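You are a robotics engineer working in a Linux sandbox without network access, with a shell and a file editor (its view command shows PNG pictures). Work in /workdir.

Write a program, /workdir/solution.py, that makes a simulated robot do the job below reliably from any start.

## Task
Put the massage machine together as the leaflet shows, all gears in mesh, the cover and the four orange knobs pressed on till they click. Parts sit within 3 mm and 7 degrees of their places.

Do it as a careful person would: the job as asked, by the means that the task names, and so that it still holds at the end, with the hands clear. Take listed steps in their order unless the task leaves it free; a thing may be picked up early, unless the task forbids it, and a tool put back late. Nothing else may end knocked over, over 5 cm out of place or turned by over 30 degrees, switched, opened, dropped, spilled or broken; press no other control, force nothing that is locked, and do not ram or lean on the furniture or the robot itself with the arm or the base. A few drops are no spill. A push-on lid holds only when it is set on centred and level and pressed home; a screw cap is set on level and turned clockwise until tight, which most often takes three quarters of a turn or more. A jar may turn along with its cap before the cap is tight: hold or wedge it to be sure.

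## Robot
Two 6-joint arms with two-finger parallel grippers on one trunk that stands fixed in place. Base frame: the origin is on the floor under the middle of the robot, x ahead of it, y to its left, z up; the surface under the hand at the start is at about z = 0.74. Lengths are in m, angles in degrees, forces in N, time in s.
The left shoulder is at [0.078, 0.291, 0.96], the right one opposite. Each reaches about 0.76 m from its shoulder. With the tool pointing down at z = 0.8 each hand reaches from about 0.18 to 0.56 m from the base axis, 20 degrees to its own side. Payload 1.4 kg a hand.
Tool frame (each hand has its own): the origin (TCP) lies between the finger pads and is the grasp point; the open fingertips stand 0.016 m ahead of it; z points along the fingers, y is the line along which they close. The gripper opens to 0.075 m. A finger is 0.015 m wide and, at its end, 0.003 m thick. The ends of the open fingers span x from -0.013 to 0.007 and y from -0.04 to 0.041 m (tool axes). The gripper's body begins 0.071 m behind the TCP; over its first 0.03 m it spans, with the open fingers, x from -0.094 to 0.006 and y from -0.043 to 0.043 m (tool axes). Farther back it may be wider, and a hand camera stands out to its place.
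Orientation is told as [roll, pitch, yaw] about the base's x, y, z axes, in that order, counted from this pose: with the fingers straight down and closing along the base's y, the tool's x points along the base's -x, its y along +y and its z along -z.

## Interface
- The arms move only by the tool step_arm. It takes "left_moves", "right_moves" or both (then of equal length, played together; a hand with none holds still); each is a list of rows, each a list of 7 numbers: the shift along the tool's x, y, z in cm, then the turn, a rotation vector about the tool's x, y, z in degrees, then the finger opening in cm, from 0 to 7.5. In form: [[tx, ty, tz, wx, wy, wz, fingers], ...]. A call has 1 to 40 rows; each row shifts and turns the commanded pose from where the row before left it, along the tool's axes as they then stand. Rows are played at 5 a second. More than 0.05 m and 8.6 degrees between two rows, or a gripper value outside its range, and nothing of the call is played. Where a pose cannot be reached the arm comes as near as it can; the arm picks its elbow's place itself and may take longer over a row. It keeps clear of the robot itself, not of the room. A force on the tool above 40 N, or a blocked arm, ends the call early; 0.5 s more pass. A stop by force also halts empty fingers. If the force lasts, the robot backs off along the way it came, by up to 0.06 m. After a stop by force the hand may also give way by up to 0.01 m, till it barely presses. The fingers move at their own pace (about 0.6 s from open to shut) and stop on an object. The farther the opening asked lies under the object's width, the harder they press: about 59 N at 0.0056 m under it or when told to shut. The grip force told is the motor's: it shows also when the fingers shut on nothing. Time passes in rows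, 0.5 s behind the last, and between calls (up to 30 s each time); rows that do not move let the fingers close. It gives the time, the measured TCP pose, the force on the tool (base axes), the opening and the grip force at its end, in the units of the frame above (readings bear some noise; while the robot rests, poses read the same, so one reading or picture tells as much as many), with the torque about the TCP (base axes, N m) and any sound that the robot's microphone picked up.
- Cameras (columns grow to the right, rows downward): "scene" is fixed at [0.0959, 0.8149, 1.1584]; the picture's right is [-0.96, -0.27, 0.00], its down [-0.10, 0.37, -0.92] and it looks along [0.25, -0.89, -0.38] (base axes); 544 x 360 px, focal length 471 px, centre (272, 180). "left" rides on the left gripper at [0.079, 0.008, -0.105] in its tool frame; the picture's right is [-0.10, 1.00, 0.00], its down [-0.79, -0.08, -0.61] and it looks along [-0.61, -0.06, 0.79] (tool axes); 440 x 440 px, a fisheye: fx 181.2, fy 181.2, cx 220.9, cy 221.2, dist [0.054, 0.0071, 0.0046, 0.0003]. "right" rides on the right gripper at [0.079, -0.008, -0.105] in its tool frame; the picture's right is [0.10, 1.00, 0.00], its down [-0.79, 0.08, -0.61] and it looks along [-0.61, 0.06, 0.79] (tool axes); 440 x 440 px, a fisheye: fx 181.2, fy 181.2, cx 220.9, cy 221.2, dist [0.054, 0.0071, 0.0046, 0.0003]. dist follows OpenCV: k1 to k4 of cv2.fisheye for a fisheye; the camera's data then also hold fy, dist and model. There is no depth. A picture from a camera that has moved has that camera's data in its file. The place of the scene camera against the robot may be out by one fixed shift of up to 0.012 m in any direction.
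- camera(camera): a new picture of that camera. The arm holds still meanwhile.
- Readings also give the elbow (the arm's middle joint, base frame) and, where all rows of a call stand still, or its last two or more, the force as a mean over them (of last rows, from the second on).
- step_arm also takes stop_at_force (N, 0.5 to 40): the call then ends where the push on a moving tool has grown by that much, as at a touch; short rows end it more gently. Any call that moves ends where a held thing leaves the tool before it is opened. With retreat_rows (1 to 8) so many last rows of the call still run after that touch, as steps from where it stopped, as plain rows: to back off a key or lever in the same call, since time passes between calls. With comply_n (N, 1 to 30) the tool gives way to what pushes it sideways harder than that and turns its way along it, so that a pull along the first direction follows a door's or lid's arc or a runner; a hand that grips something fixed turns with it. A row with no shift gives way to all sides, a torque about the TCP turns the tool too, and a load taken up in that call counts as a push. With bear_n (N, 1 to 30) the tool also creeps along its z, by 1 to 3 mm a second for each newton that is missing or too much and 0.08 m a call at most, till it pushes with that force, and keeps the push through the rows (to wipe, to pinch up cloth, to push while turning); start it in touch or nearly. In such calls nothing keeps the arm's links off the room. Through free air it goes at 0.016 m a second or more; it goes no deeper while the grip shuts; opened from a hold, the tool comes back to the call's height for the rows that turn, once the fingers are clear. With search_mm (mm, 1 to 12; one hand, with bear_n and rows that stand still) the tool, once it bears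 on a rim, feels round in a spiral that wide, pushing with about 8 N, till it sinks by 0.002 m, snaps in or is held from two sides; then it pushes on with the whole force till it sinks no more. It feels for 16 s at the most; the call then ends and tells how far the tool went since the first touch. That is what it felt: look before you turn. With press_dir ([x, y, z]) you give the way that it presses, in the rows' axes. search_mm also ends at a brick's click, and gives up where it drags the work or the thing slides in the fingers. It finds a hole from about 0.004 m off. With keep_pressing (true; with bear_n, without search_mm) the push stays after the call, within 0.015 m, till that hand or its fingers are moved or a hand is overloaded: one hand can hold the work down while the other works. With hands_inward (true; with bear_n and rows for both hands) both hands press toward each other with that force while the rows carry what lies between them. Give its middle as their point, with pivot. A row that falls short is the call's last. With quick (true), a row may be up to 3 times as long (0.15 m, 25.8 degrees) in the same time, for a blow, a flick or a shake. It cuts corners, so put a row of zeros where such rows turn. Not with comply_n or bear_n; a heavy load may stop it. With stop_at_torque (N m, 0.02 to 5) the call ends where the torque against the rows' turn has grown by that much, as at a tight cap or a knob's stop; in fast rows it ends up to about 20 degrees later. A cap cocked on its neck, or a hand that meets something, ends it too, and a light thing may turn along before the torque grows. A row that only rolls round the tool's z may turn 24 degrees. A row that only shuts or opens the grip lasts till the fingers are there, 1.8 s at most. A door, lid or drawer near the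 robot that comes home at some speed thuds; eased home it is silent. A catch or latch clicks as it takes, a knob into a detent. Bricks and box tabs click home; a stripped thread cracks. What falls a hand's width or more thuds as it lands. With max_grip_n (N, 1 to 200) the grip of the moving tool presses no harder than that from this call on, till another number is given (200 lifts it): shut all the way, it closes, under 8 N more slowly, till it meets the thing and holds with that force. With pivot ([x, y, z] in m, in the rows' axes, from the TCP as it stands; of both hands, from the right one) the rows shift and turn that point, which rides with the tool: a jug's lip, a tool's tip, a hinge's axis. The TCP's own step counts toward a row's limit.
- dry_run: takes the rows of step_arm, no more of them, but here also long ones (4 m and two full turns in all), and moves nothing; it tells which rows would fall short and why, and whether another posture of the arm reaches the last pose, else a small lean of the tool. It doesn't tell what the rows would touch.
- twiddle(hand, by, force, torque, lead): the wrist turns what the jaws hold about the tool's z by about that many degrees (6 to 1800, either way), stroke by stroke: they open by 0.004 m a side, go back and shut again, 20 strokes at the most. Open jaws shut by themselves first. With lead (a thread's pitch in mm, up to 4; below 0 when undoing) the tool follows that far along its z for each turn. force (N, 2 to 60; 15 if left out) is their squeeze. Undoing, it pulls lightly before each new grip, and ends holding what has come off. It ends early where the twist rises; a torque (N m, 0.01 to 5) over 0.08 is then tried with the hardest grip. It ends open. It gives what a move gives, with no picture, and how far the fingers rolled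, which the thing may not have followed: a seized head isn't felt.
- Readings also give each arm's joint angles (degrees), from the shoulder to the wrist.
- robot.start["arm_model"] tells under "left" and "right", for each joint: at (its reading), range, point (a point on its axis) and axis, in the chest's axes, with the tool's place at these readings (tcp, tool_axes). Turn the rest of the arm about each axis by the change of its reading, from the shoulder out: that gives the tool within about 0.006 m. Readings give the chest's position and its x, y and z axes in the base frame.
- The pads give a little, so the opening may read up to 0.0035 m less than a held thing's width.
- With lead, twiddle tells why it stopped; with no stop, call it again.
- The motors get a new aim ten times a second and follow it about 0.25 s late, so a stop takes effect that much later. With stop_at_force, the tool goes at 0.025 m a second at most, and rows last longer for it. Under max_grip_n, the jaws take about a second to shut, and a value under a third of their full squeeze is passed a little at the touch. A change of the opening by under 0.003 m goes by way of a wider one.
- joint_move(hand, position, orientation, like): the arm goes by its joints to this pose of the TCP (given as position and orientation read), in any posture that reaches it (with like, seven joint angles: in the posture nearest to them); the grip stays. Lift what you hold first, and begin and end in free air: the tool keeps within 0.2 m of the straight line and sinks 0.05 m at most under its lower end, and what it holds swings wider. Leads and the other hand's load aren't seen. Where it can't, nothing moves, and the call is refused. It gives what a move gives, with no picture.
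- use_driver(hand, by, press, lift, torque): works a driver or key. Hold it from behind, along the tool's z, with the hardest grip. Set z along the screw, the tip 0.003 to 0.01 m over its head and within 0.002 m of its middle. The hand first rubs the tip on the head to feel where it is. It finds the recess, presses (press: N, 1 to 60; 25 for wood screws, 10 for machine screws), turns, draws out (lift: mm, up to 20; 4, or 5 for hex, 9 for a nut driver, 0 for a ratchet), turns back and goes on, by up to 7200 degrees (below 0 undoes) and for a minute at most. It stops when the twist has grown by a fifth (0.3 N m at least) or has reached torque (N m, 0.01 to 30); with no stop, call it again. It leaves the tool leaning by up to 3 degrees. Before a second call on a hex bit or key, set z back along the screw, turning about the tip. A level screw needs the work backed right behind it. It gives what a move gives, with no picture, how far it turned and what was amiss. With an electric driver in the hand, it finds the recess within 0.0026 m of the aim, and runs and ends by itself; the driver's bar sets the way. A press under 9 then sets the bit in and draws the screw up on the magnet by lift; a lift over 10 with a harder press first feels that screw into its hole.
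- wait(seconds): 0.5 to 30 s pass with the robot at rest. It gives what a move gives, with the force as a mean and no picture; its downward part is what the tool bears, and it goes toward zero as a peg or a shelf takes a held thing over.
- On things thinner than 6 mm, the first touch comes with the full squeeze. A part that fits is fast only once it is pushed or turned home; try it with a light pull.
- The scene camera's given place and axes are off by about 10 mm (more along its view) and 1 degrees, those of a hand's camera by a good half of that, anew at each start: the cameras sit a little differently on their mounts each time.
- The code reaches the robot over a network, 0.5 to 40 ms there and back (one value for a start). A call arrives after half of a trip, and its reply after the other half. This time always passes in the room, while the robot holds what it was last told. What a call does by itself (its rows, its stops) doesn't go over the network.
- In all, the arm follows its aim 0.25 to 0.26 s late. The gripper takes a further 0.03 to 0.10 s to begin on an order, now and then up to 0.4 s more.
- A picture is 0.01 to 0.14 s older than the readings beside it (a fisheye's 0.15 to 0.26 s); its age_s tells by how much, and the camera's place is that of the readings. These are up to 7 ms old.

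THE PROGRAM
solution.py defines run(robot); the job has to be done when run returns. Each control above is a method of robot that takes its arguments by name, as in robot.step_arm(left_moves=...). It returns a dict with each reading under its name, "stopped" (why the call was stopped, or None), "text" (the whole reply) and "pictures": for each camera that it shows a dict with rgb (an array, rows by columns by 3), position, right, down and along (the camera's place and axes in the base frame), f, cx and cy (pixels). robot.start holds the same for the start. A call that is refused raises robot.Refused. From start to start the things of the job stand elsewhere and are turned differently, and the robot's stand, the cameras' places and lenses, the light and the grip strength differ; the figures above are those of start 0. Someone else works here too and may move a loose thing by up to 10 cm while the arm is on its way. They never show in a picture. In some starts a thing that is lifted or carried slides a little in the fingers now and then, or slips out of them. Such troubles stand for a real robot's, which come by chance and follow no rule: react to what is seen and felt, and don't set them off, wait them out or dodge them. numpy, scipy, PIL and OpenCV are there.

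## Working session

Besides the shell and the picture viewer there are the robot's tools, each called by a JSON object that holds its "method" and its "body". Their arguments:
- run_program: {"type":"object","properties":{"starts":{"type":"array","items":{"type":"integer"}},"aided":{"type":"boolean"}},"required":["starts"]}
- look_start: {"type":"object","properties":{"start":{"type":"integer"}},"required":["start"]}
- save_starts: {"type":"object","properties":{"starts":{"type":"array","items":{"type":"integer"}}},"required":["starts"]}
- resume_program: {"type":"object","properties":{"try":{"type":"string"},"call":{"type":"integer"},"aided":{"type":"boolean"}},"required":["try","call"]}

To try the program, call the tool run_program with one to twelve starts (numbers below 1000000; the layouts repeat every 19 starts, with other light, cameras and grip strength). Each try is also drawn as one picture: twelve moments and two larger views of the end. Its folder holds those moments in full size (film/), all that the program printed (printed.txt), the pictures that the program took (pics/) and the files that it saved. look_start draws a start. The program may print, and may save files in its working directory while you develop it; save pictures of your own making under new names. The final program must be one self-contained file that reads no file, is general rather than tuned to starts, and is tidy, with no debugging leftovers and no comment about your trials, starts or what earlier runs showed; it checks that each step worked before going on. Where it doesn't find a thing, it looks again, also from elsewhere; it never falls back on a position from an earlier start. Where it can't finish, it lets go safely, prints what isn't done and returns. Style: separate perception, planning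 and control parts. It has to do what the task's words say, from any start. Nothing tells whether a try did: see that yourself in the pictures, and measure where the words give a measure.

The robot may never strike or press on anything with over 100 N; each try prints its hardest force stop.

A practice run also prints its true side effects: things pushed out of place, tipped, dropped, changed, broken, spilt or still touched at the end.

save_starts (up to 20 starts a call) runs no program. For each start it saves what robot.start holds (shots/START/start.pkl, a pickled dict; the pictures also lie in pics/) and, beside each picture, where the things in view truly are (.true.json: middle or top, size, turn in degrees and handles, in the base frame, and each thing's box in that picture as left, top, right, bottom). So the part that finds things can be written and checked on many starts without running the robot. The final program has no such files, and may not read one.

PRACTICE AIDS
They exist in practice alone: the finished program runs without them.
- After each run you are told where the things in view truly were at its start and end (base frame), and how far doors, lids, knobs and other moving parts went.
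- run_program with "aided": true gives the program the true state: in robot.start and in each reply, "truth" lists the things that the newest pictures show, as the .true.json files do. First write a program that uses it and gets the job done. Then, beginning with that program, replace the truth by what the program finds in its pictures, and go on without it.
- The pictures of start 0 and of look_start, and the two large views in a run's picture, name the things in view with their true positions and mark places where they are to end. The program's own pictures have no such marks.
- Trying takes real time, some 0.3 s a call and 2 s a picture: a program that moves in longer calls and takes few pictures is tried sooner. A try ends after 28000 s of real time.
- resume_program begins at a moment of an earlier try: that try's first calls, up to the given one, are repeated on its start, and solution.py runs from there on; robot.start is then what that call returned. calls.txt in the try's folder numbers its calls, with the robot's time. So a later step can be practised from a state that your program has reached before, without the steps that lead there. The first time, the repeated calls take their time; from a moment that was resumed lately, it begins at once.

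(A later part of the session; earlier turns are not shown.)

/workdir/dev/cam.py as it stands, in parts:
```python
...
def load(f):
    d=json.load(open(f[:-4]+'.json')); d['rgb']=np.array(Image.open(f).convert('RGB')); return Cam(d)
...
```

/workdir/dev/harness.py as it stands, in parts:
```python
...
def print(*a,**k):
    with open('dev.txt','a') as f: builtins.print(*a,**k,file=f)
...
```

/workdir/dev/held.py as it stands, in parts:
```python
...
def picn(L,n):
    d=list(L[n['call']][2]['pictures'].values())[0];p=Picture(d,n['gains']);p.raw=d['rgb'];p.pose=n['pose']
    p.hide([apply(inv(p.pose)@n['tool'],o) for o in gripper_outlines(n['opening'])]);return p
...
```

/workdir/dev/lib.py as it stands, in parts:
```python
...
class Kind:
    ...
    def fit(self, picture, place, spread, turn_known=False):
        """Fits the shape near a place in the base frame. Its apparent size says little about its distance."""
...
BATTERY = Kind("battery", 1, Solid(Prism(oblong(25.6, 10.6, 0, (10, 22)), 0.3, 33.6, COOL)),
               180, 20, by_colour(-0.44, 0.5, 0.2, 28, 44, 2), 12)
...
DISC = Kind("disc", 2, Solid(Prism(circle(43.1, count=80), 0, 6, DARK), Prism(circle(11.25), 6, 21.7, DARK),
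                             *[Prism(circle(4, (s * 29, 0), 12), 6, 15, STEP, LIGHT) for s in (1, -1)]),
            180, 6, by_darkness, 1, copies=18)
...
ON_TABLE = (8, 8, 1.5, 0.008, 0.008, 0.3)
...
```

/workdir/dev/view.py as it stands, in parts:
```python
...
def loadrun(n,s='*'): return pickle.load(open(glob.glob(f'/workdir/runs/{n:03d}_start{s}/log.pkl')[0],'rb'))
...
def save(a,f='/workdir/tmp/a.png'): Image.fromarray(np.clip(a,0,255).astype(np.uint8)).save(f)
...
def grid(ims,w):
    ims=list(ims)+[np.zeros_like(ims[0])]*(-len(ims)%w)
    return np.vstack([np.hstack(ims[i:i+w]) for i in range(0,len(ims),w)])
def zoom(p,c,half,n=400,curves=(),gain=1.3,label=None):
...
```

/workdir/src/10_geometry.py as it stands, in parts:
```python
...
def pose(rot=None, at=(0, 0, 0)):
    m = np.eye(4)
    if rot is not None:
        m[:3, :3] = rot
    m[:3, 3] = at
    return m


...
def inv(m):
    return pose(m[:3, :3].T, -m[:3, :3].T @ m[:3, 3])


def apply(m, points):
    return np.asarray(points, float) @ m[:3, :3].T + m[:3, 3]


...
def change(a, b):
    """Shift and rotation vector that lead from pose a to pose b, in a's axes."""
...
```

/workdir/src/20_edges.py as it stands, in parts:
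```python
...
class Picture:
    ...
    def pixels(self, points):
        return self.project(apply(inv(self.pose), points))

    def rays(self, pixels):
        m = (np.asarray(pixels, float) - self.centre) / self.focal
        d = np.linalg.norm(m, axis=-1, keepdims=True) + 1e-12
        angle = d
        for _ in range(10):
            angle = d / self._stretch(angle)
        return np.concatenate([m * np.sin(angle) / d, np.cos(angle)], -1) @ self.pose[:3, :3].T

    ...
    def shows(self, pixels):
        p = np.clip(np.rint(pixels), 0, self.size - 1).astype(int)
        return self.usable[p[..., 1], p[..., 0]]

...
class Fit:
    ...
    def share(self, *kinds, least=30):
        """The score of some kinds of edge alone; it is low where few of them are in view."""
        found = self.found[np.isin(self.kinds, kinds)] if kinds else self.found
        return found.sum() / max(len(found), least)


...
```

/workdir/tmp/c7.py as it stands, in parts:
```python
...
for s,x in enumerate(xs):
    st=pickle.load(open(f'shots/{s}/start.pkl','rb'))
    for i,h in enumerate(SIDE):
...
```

```bash
cd /workdir; for s in 0 10 13 3; do grep -n "step_arm\|grip" runs/017_start$s/dev.txt | tail -3 | cut -c1-200; done
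```

```text
6:  #36 gripped True w51.4 [-1.5  0.1 30.4]
20:  #58 gripped True w12.6 [-2.5  0.  47.1]
34:Not done: the idler was not gripped
6:  #37 gripped True w51.4 [-1.1  0.  28.5]
20:  #60 gripped True w12.5 [15.9  0.1 42.5]
35:Not done: the idler was not gripped
6:  #39 gripped True w51.2 [ 1.8  0.1 28.1]
20:Not done: the motor was not gripped
6:  #36 gripped True w51.1 [ 1.2 -0.2 33. ]
23:  #68 gripped True w12.6 [-0.6  0.6 46. ]
37:Not done: the idler was not gripped
```

```bash
cd /workdir; cat > tmp/t1.py <<'E'
import pickle,sys
for d in sys.argv[1:]:
    log,notes=pickle.load(open(d+'/log.pkl','rb'))
    print(d)
    for i,(n,k,r) in list(enumerate(log))[-5:]:
        print(i,n,{a:(len(b),b[-1][-1]) if 'moves' in a else b for a,b in k.items() if a!='like'}, r.get('left_grip_width'),r.get('right_grip_width'),r.get('left_finger_force'),r.get('right_finger_force'),r.get('left_wrist_force'),r.get('right_wrist_force'),r.get('stopped'), r.get('time'))
E
python tmp/t1.py runs/017_start{0,10,13,3}; cat dev/view.py | head -60; ls runs/017_start0
```

```text
runs/017_start0
77 camera {'camera': 'left'} None None None None None None None None
78 step_arm {'left_moves': (2, 3.6)} 0.036 0.0336 0.1 0.0 [-4.3, 0.9, 2.5] [3.5, -1.1, 0.9] None 105.8
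79 step_arm {'left_moves': (3, 3.6)} 0.036 0.0336 0.0 0.0 [-4.6, 0.1, 1.2] [3.5, -1.1, 1.0] None 106.9
80 step_arm {'left_moves': (3, 3.6)} 0.036 0.0336 0.1 0.1 [9.7, -1.3, -0.7] [3.1, -0.9, 2.3] None 108.2
81 step_arm {'left_moves': (2, 0.0)} 0.0318 0.0336 59.1 0.1 [3.1, 0.8, 0.7] [3.5, -0.3, 1.5] None 109.3
runs/017_start10
81 step_arm {'right_moves': (4, 3.6)} 0.075 0.0365 0.2 0.0 [2.3, -0.1, -0.7] [0.6, 0.3, 2.4] None 100.2
82 camera {'camera': 'right'} None None None None None None None None
83 step_arm {'right_moves': (2, 3.6)} 0.075 0.0365 0.0 0.1 [1.4, 0.9, 0.2] [-3.3, -1.0, 1.6] None 101.1
84 step_arm {'right_moves': (3, 3.6)} 0.075 0.0365 0.1 0.1 [2.8, 0.7, 0.5] [-5.8, -0.9, 2.5] None 102.2
85 step_arm {'right_moves': (2, 0.0)} 0.075 0.033 0.0 57.3 [1.4, 1.2, -0.1] [-2.9, -0.7, 1.4] None 103.3
runs/017_start13
56 step_arm {'left_moves': (5, 3.4)} 0.0339 0.0722 0.0 0.1 [1.2, 0.5, 2.2] [2.8, -1.6, 0.1] None 77.5
57 camera {'camera': 'left'} None None None None None None None None
58 step_arm {'left_moves': (2, 3.4)} 0.0339 0.0722 0.1 0.0 [0.1, 1.1, 1.4] [3.6, -0.8, 0.4] None 78.5
59 step_arm {'left_moves': (3, 3.4)} 0.0339 0.0722 0.0 0.0 [-3.8, 1.9, 2.0] [2.9, -0.4, 0.4] None 79.6
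60 step_arm {'left_moves': (2, 0.0)} 0.0269 0.0722 49.8 0.1 [2.0, 0.5, 1.7] [2.8, -0.9, 0.7] None 80.7
runs/017_start3
86 step_arm {'left_moves': (4, 3.6)} 0.0356 0.0724 0.2 0.0 [-0.2, -0.4, 1.4] [2.6, -0.9, 0.5] None 122.4
87 camera {'camera': 'left'} None None None None None None None None
88 step_arm {'left_moves': (2, 3.6)} 0.0356 0.0724 0.0 0.0 [-0.1, -0.1, 1.2] [2.3, -0.6, -0.3] None 123.3
89 step_arm {'left_moves': (3, 3.6)} 0.0356 0.0724 0.2 0.0 [-0.2, -1.5, 0.5] [3.0, -0.1, 1.0] None 124.5
90 step_arm {'left_moves': (2, 0.0)} 0.032 0.0724 56.7 0.1 [1.4, -0.5, 1.6] [1.5, -1.4, 0.2] None 125.6
import sys;sys.path.insert(0,'/workdir/dev')
from lib import *
import pickle,glob
from PIL import Image
np.set_printoptions(precision=2,suppress=True,linewidth=200)
def loadrun(n,s='*'): return pickle.load(open(glob.glob(f'/workdir/runs/{n:03d}_start{s}/log.pkl')[0],'rb'))
def pic(L,i,pose=None):
    d=list(L[i][2]['pictures'].values())[0];p=Picture(d);p.raw=d['rgb']
    if pose is not None: p.pose=pose
    return p
def save(a,f='/workdir/tmp/a.png'): Image.fromarray(np.clip(a,0,255).astype(np.uint8)).save(f)
def crop(p,target,half,n=400,up=None):
    z=np.array(target)-p.pose[:3,3];z=unit(z)
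    y=-np.array(up,float) if up is not None else p.pose[:3,1]
    x=unit(np.cross(y,z));y=np.cross(z,x)
    u=np.linspace(-half,half,n);U,V=np.meshgrid(u,u)
    uv=p.pixels(np.array(target)+U[...,None]*x+V[...,None]*y).astype(np.float32)
    return cv2.remap(p.raw,uv,None,cv2.INTER_CUBIC)
def grid(ims,w):
    ims=list(ims)+[np.zeros_like(ims[0])]*(-len(ims)%w)
    return np.vstack([np.hstack(ims[i:i+w]) for i in range(0,len(ims),w)])
def zoom(p,c,half,n=400,curves=(),gain=1.3,label=None):
    "raw pixel crop around pixel c with curves (camera-frame points) drawn"
    k=n/(2*half);A=np.array([[k,0,n/2-k*c[0]],[0,k,n/2-k*c[1]]])
    im=np.clip(cv2.warpAffine(p.raw,A,(n,n),flags=cv2.INTER_CUBIC)*float(gain),0,255).astype(np.uint8)
    for X,col in zip(curves,[(0,255,0),(255,0,255),(0,255,255),(255,255,0)]*9):
        for u in p.project(X)*k+A[:,2]:
            if np.all(np.abs(u)<5000): cv2.circle(im,tuple(np.rint(u*16).astype(int)),12,col,-1,cv2.LINE_AA,4)
    if label: cv2.putText(im,str(label),(3,14),0,.45,(255,255,0),1,cv2.LINE_AA)
    return im
calls.txt
dev.txt
film
film.png
log.pkl
pics
printed.txt
solution.py
```

```bash
cd /workdir; cat dev/held.py | head -40; cat > tmp/t2.py <<'E'
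import sys;sys.path.insert(0,'/workdir/dev')
from view import *
from held import picn
def show(run,s,calls,kind,half=110):
    L,N=loadrun(run,s);ims=[]
    for c in calls:
        n=[n for n in N if n['call']==c][0]
        p=picn(L,n)
        cands=[pl for k,pl in n['loose'] if k==kind.name]
        pl=min(cands,key=lambda pl:np.linalg.norm(pl[:3,3]-n['tool'][:3,3]))
        f=kind.fit(p,pl,ON_TABLE)
        cur=[]
        for P in (pl,f.place):
            seen=inv(p.pose)@P; cur.append(apply(seen,kind.solid(inv(seen)[:3,3])[0]))
        print(c,n['seen'],f.share(least=40),change(pl,f.place)*[1,1,1,57,57,57])
        ims.append(zoom(p,p.pixels(pl[:3,3]),half,500,cur,label=c))
    return ims
save(grid(show(17,8,[31,33],BATTERY,80)+show(17,18,[225,227],DISC),2))
E
python tmp/t2.py
```

```text
from view import *
import lib
KN={k.name:k for k in KINDS}
WORD={'battery':'battery','motor':'motor','idler':'idler','drive gear':'drive','cover':'cover','disc':'disc','knob':'knob'}
def picn(L,n):
    d=list(L[n['call']][2]['pictures'].values())[0];p=Picture(d,n['gains']);p.raw=d['rgb'];p.pose=n['pose']
    p.hide([apply(inv(p.pose)@n['tool'],o) for o in gripper_outlines(n['opening'])]);return p
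def true_in_housing(r,name,near):
    T=r.get('truth') or [];H=[t for t in T if 'housing' in t['name']]
    if not H: return None
    H=flat(H[0]['centre'][0]*1e3,H[0]['centre'][1]*1e3,H[0]['yaw']*DEG)
    C=[apply(inv(H),np.array(t['centre'])*1e3)-(0,0,t['size'][2]*500) for t in T if WORD[name] in t['name']]
    C=[c for c in C if np.linalg.norm(c-near)<10]
    return C[0] if C else None
def held_cases(runs):
    for f in runs:
        L,N=pickle.load(open(f+'/log.pkl','rb'))
        for n in N:
            if n['kind']=='look' and n['load'] and n['seen']:
                name,place=n['load'];m=inv(n['housing'])@n['tool']@place
                t=true_in_housing(L[n['call']][2],name,m[:3,3])
                if t is not None:
                    m=m.copy();m[:3,3]=t;p=picn(L,n);yield f,n,name,p,inv(p.pose)@n['housing']@m
31 True 0.5261081803209348 [-0.94  0.21 -0.18 -0.19 -0.04  0.17]
33 False 0.4487013050915511 [-0.92  0.83 -0.48  0.14  0.01  0.36]
225 False 0.5839670819631528 [ 0.38  0.58 -0.07  0.2   0.13  0.83]
227 False 0.10568512665447814 [ 0.51 -3.55 -0.24 -0.03 -0.03 64.95]
```

View /workdir/tmp/a.png

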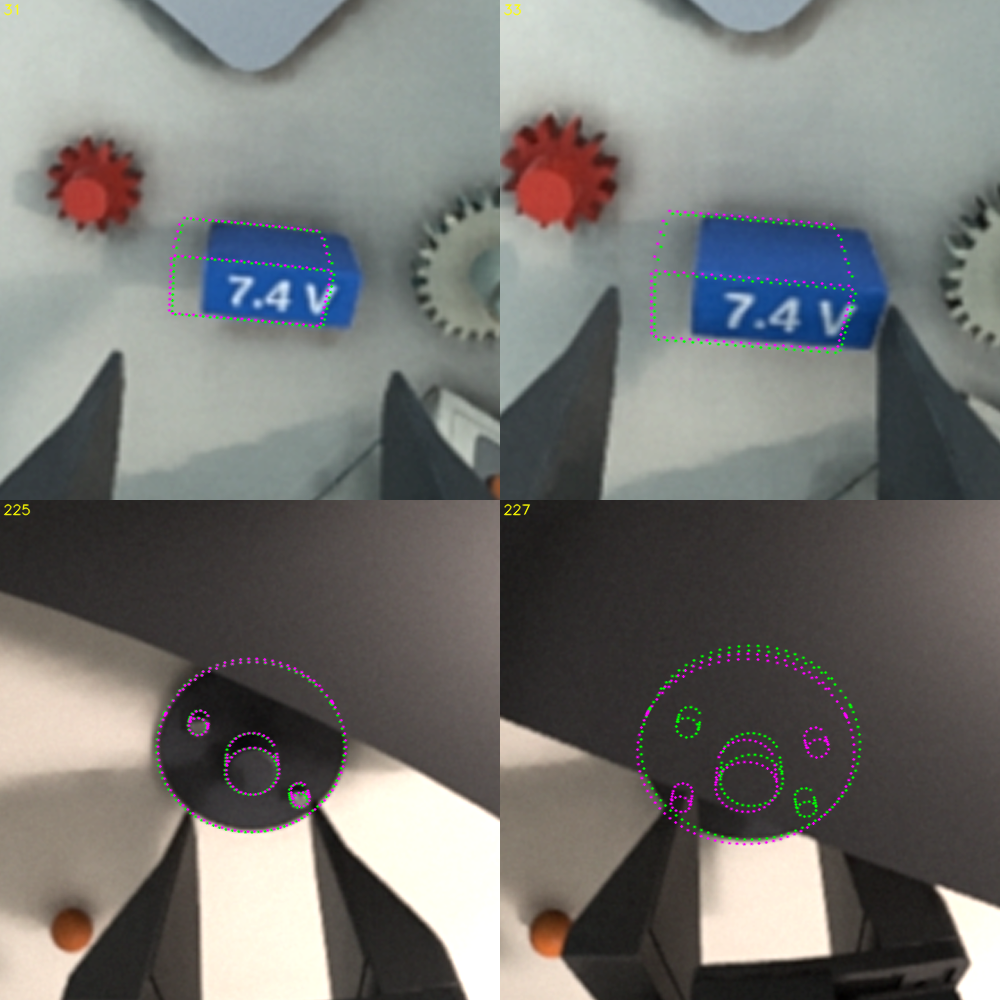

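```bash
cd /workdir; ls runs/017_start18/film; python -c "
from PIL import Image;import glob
f=sorted(glob.glob('runs/017_start18/film/*'));print([Image.open(x).size for x in f][-3:]);print(Image.open('runs/017_start18/film.png').size)"
```

```text
00_0s.png
01_17s.png
02_36s.png
03_58s.png
04_77s.png
05_94s.png
06_113s.png
07_133s.png
08_157s.png
09_188s.png
10_224s.png
11_259s.png
[(640, 400), (640, 400), (640, 400)]
(1280, 1000)
```

View /workdir/runs/017_start18/film.png

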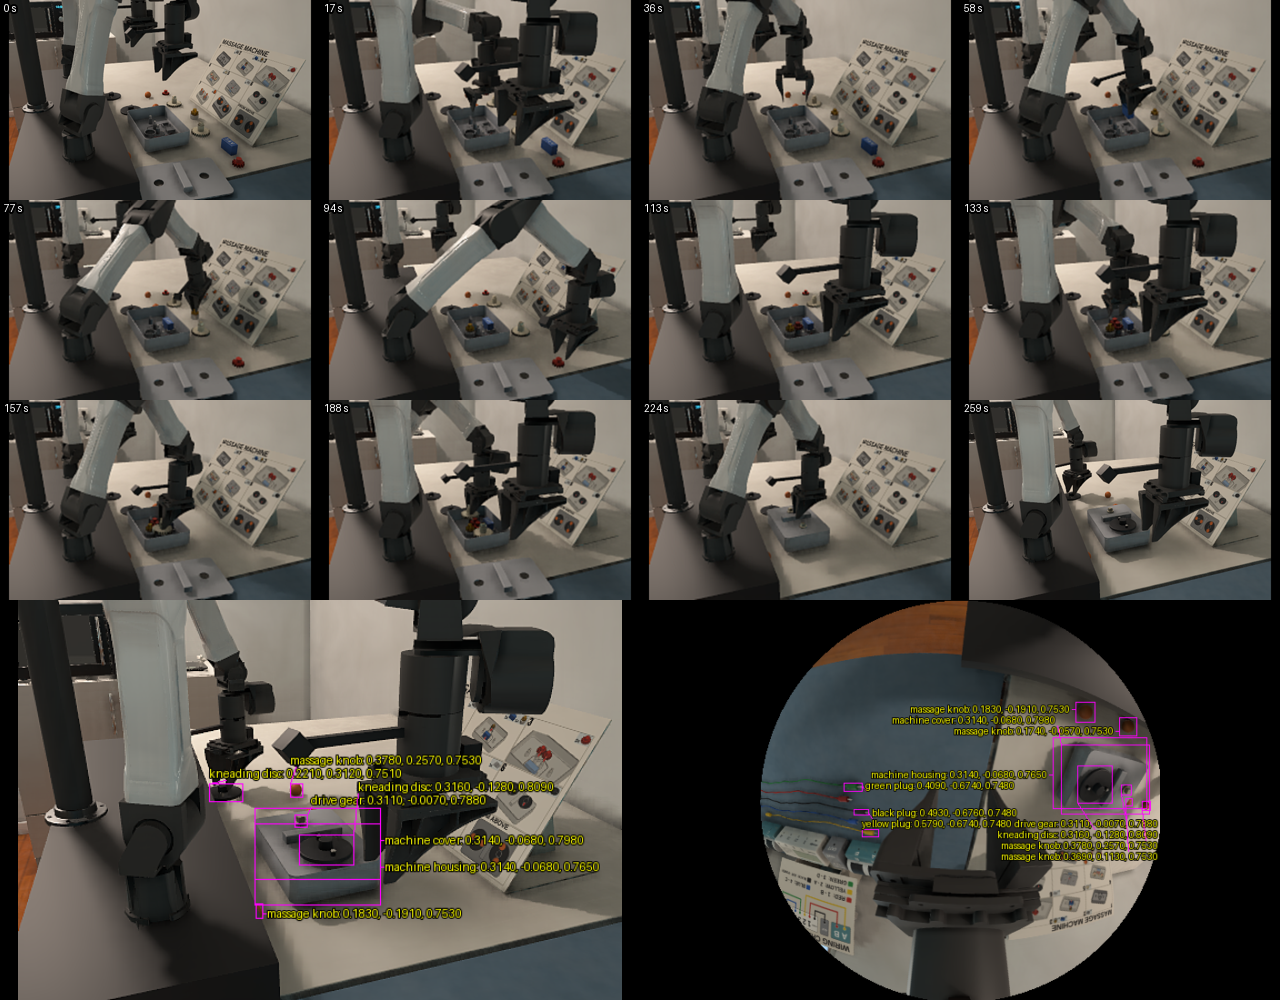

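```bash
cd /workdir; cat > tmp/t3.py <<'E'
import sys;sys.path.insert(0,'/workdir/dev')
from view import *
from held import picn
L,N=loadrun(17,18)
# edge points read off the zoomed crops
pts={225:[(0,590),(190,664),(350,740),(499,820)],227:[(0,722),(180,778),(330,845),(499,915)]}
A=[];b=[]
for c,P in pts.items():
    n=[n for n in N if n['call']==c][0];p=picn(L,n)
    pl=min([pl for k,pl in n['loose'] if k=='disc'],key=lambda pl:np.linalg.norm(pl[:3,3]-n['tool'][:3,3]))
    uv=(np.array(P,float)-(250,750))/(500/220)+p.pixels(pl[:3,3])
    r=p.rays(uv);print(p.pose[:3,3],r[:,0]/r[:,2])
    for d in r: A.append([1,-d[0]/d[2]]);b.append(p.pose[0,3]-d[0]/d[2]*p.pose[2,3])
print(np.linalg.lstsq(A,b,rcond=None)[0])
ims=[]
for run,s in ((17,18),(17,0),(17,8)):
  L,N=loadrun(run,s)
  for n in N[3:14:3]:
    p=picn(L,n);ys=np.arange(-500,501,20.)
    cur=[apply(inv(p.pose),np.c_[np.full(len(ys),x),ys,np.full(len(ys),z)]) for x,z in((168,855),(160,840))]
    ims.append(zoom(p,(220,120),120,330,cur,label=s))
save(grid(ims,4))
E
python tmp/t3.py
```

```text
[151.74 274.54 916.41] [-0.26 -0.26 -0.27 -0.25]
[149.63 272.69 882.58] [-0.75 -0.7  -0.73 -0.77]
[166.4  859.88]
```

View /workdir/tmp/a.png

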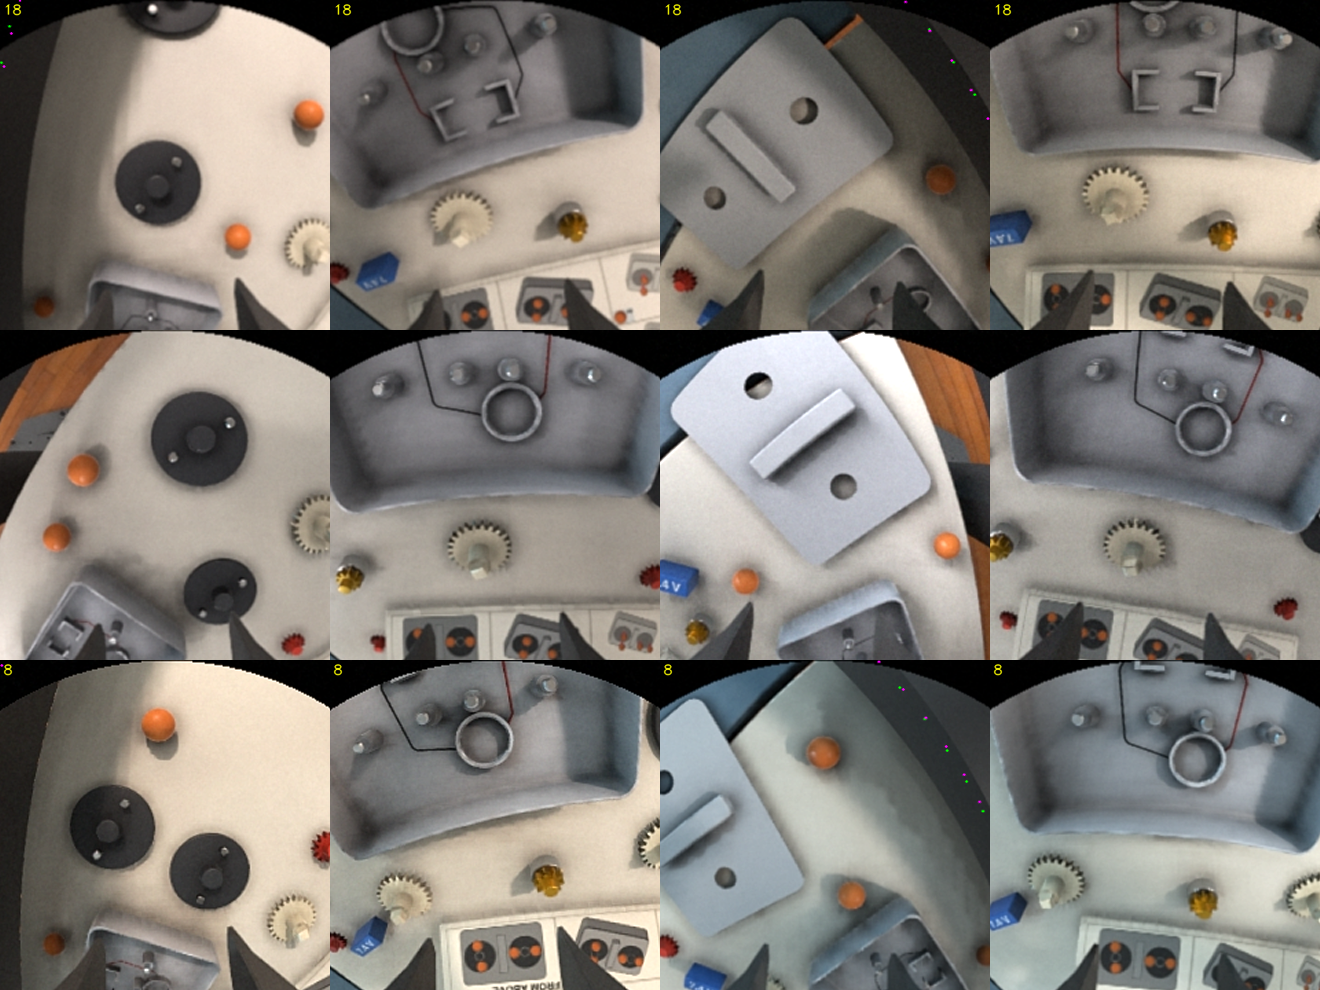

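```bash
cd /workdir; ls shots | tr '\n' ' '; cat > tmp/t4.py <<'E'
import sys;sys.path.insert(0,'/workdir/dev')
from view import *
ims=[]
for d in sorted(glob.glob('shots/*'),key=lambda d:int(d.split('/')[1]))[:24]:
    S=pickle.load(open(d+'/start.pkl','rb'));im=cv2.resize(np.array(S['pictures']['scene']['rgb']),(326,216),interpolation=cv2.INTER_AREA)
    cv2.putText(im,d.split('/')[1],(3,14),0,.5,(255,255,0),1,cv2.LINE_AA);ims.append(im)
save(grid(ims,4))
E
python tmp/t4.py
```

```text
0 1 10 11 12 13 14 15 16 17 18 2 3 4 5 6 7 8 9 
```

View /workdir/tmp/a.png

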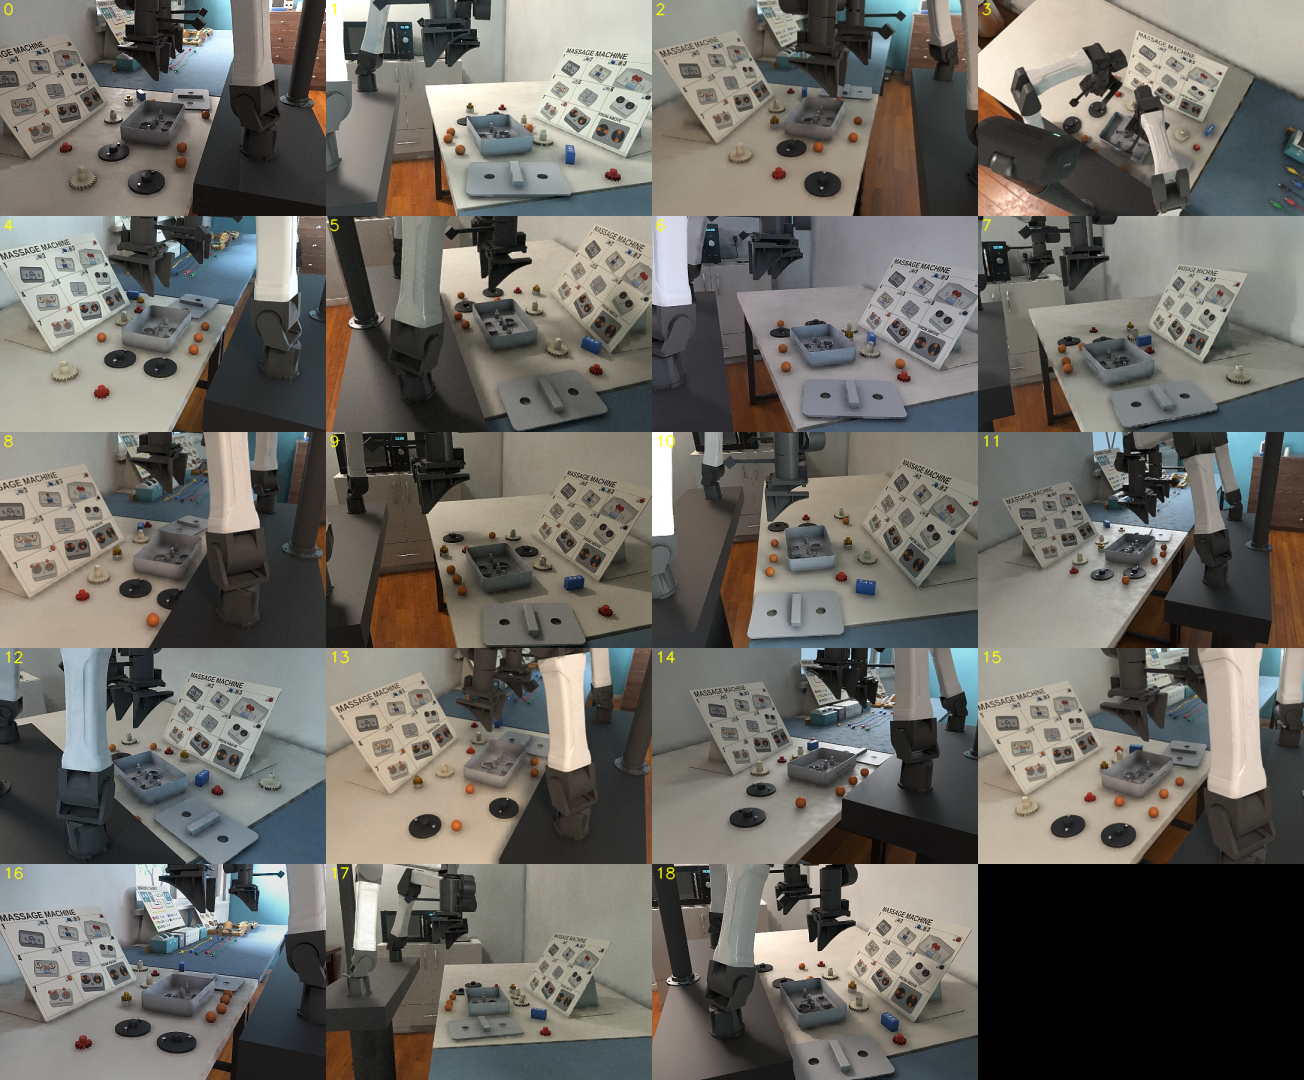

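```bash
cd /workdir; cat > tmp/t5.py <<'E'
import sys;sys.path.insert(0,'/workdir/dev')
from view import *
from held import picn
ims=[]
for run,s in ((17,18),(17,3),(17,8),(17,13),(17,10)):
  L,N=loadrun(run,s);c=[]
  for n in N:
    p=picn(L,n);ys=np.arange(-420,421,10.)
    P=np.c_[np.full(len(ys),165),ys,np.full(len(ys),860)]
    px=p.pixels(P);ok=p.shows(px)
    if ok.sum()>15: c.append((ok.sum(),n['call'],n,px[ok].mean(0),p.pose[0,3]))
  c.sort(key=lambda c:c[4])
  for _,_,n,m,_ in [c[i] for i in np.linspace(0,len(c)-1,3).astype(int)] if c else []:
    p=picn(L,n)
    cur=[apply(inv(p.pose),np.c_[np.full(len(ys),x),ys,np.full(len(ys),z)]) for x,z in((165,860),(165,800))]
    ims.append(zoom(p,m,70,330,cur,gain=2.5,label=f'{s} {p.pose[:3,3].round()}'))
save(grid(ims,4))
E
python tmp/t5.py
```

```text
(no output)
```

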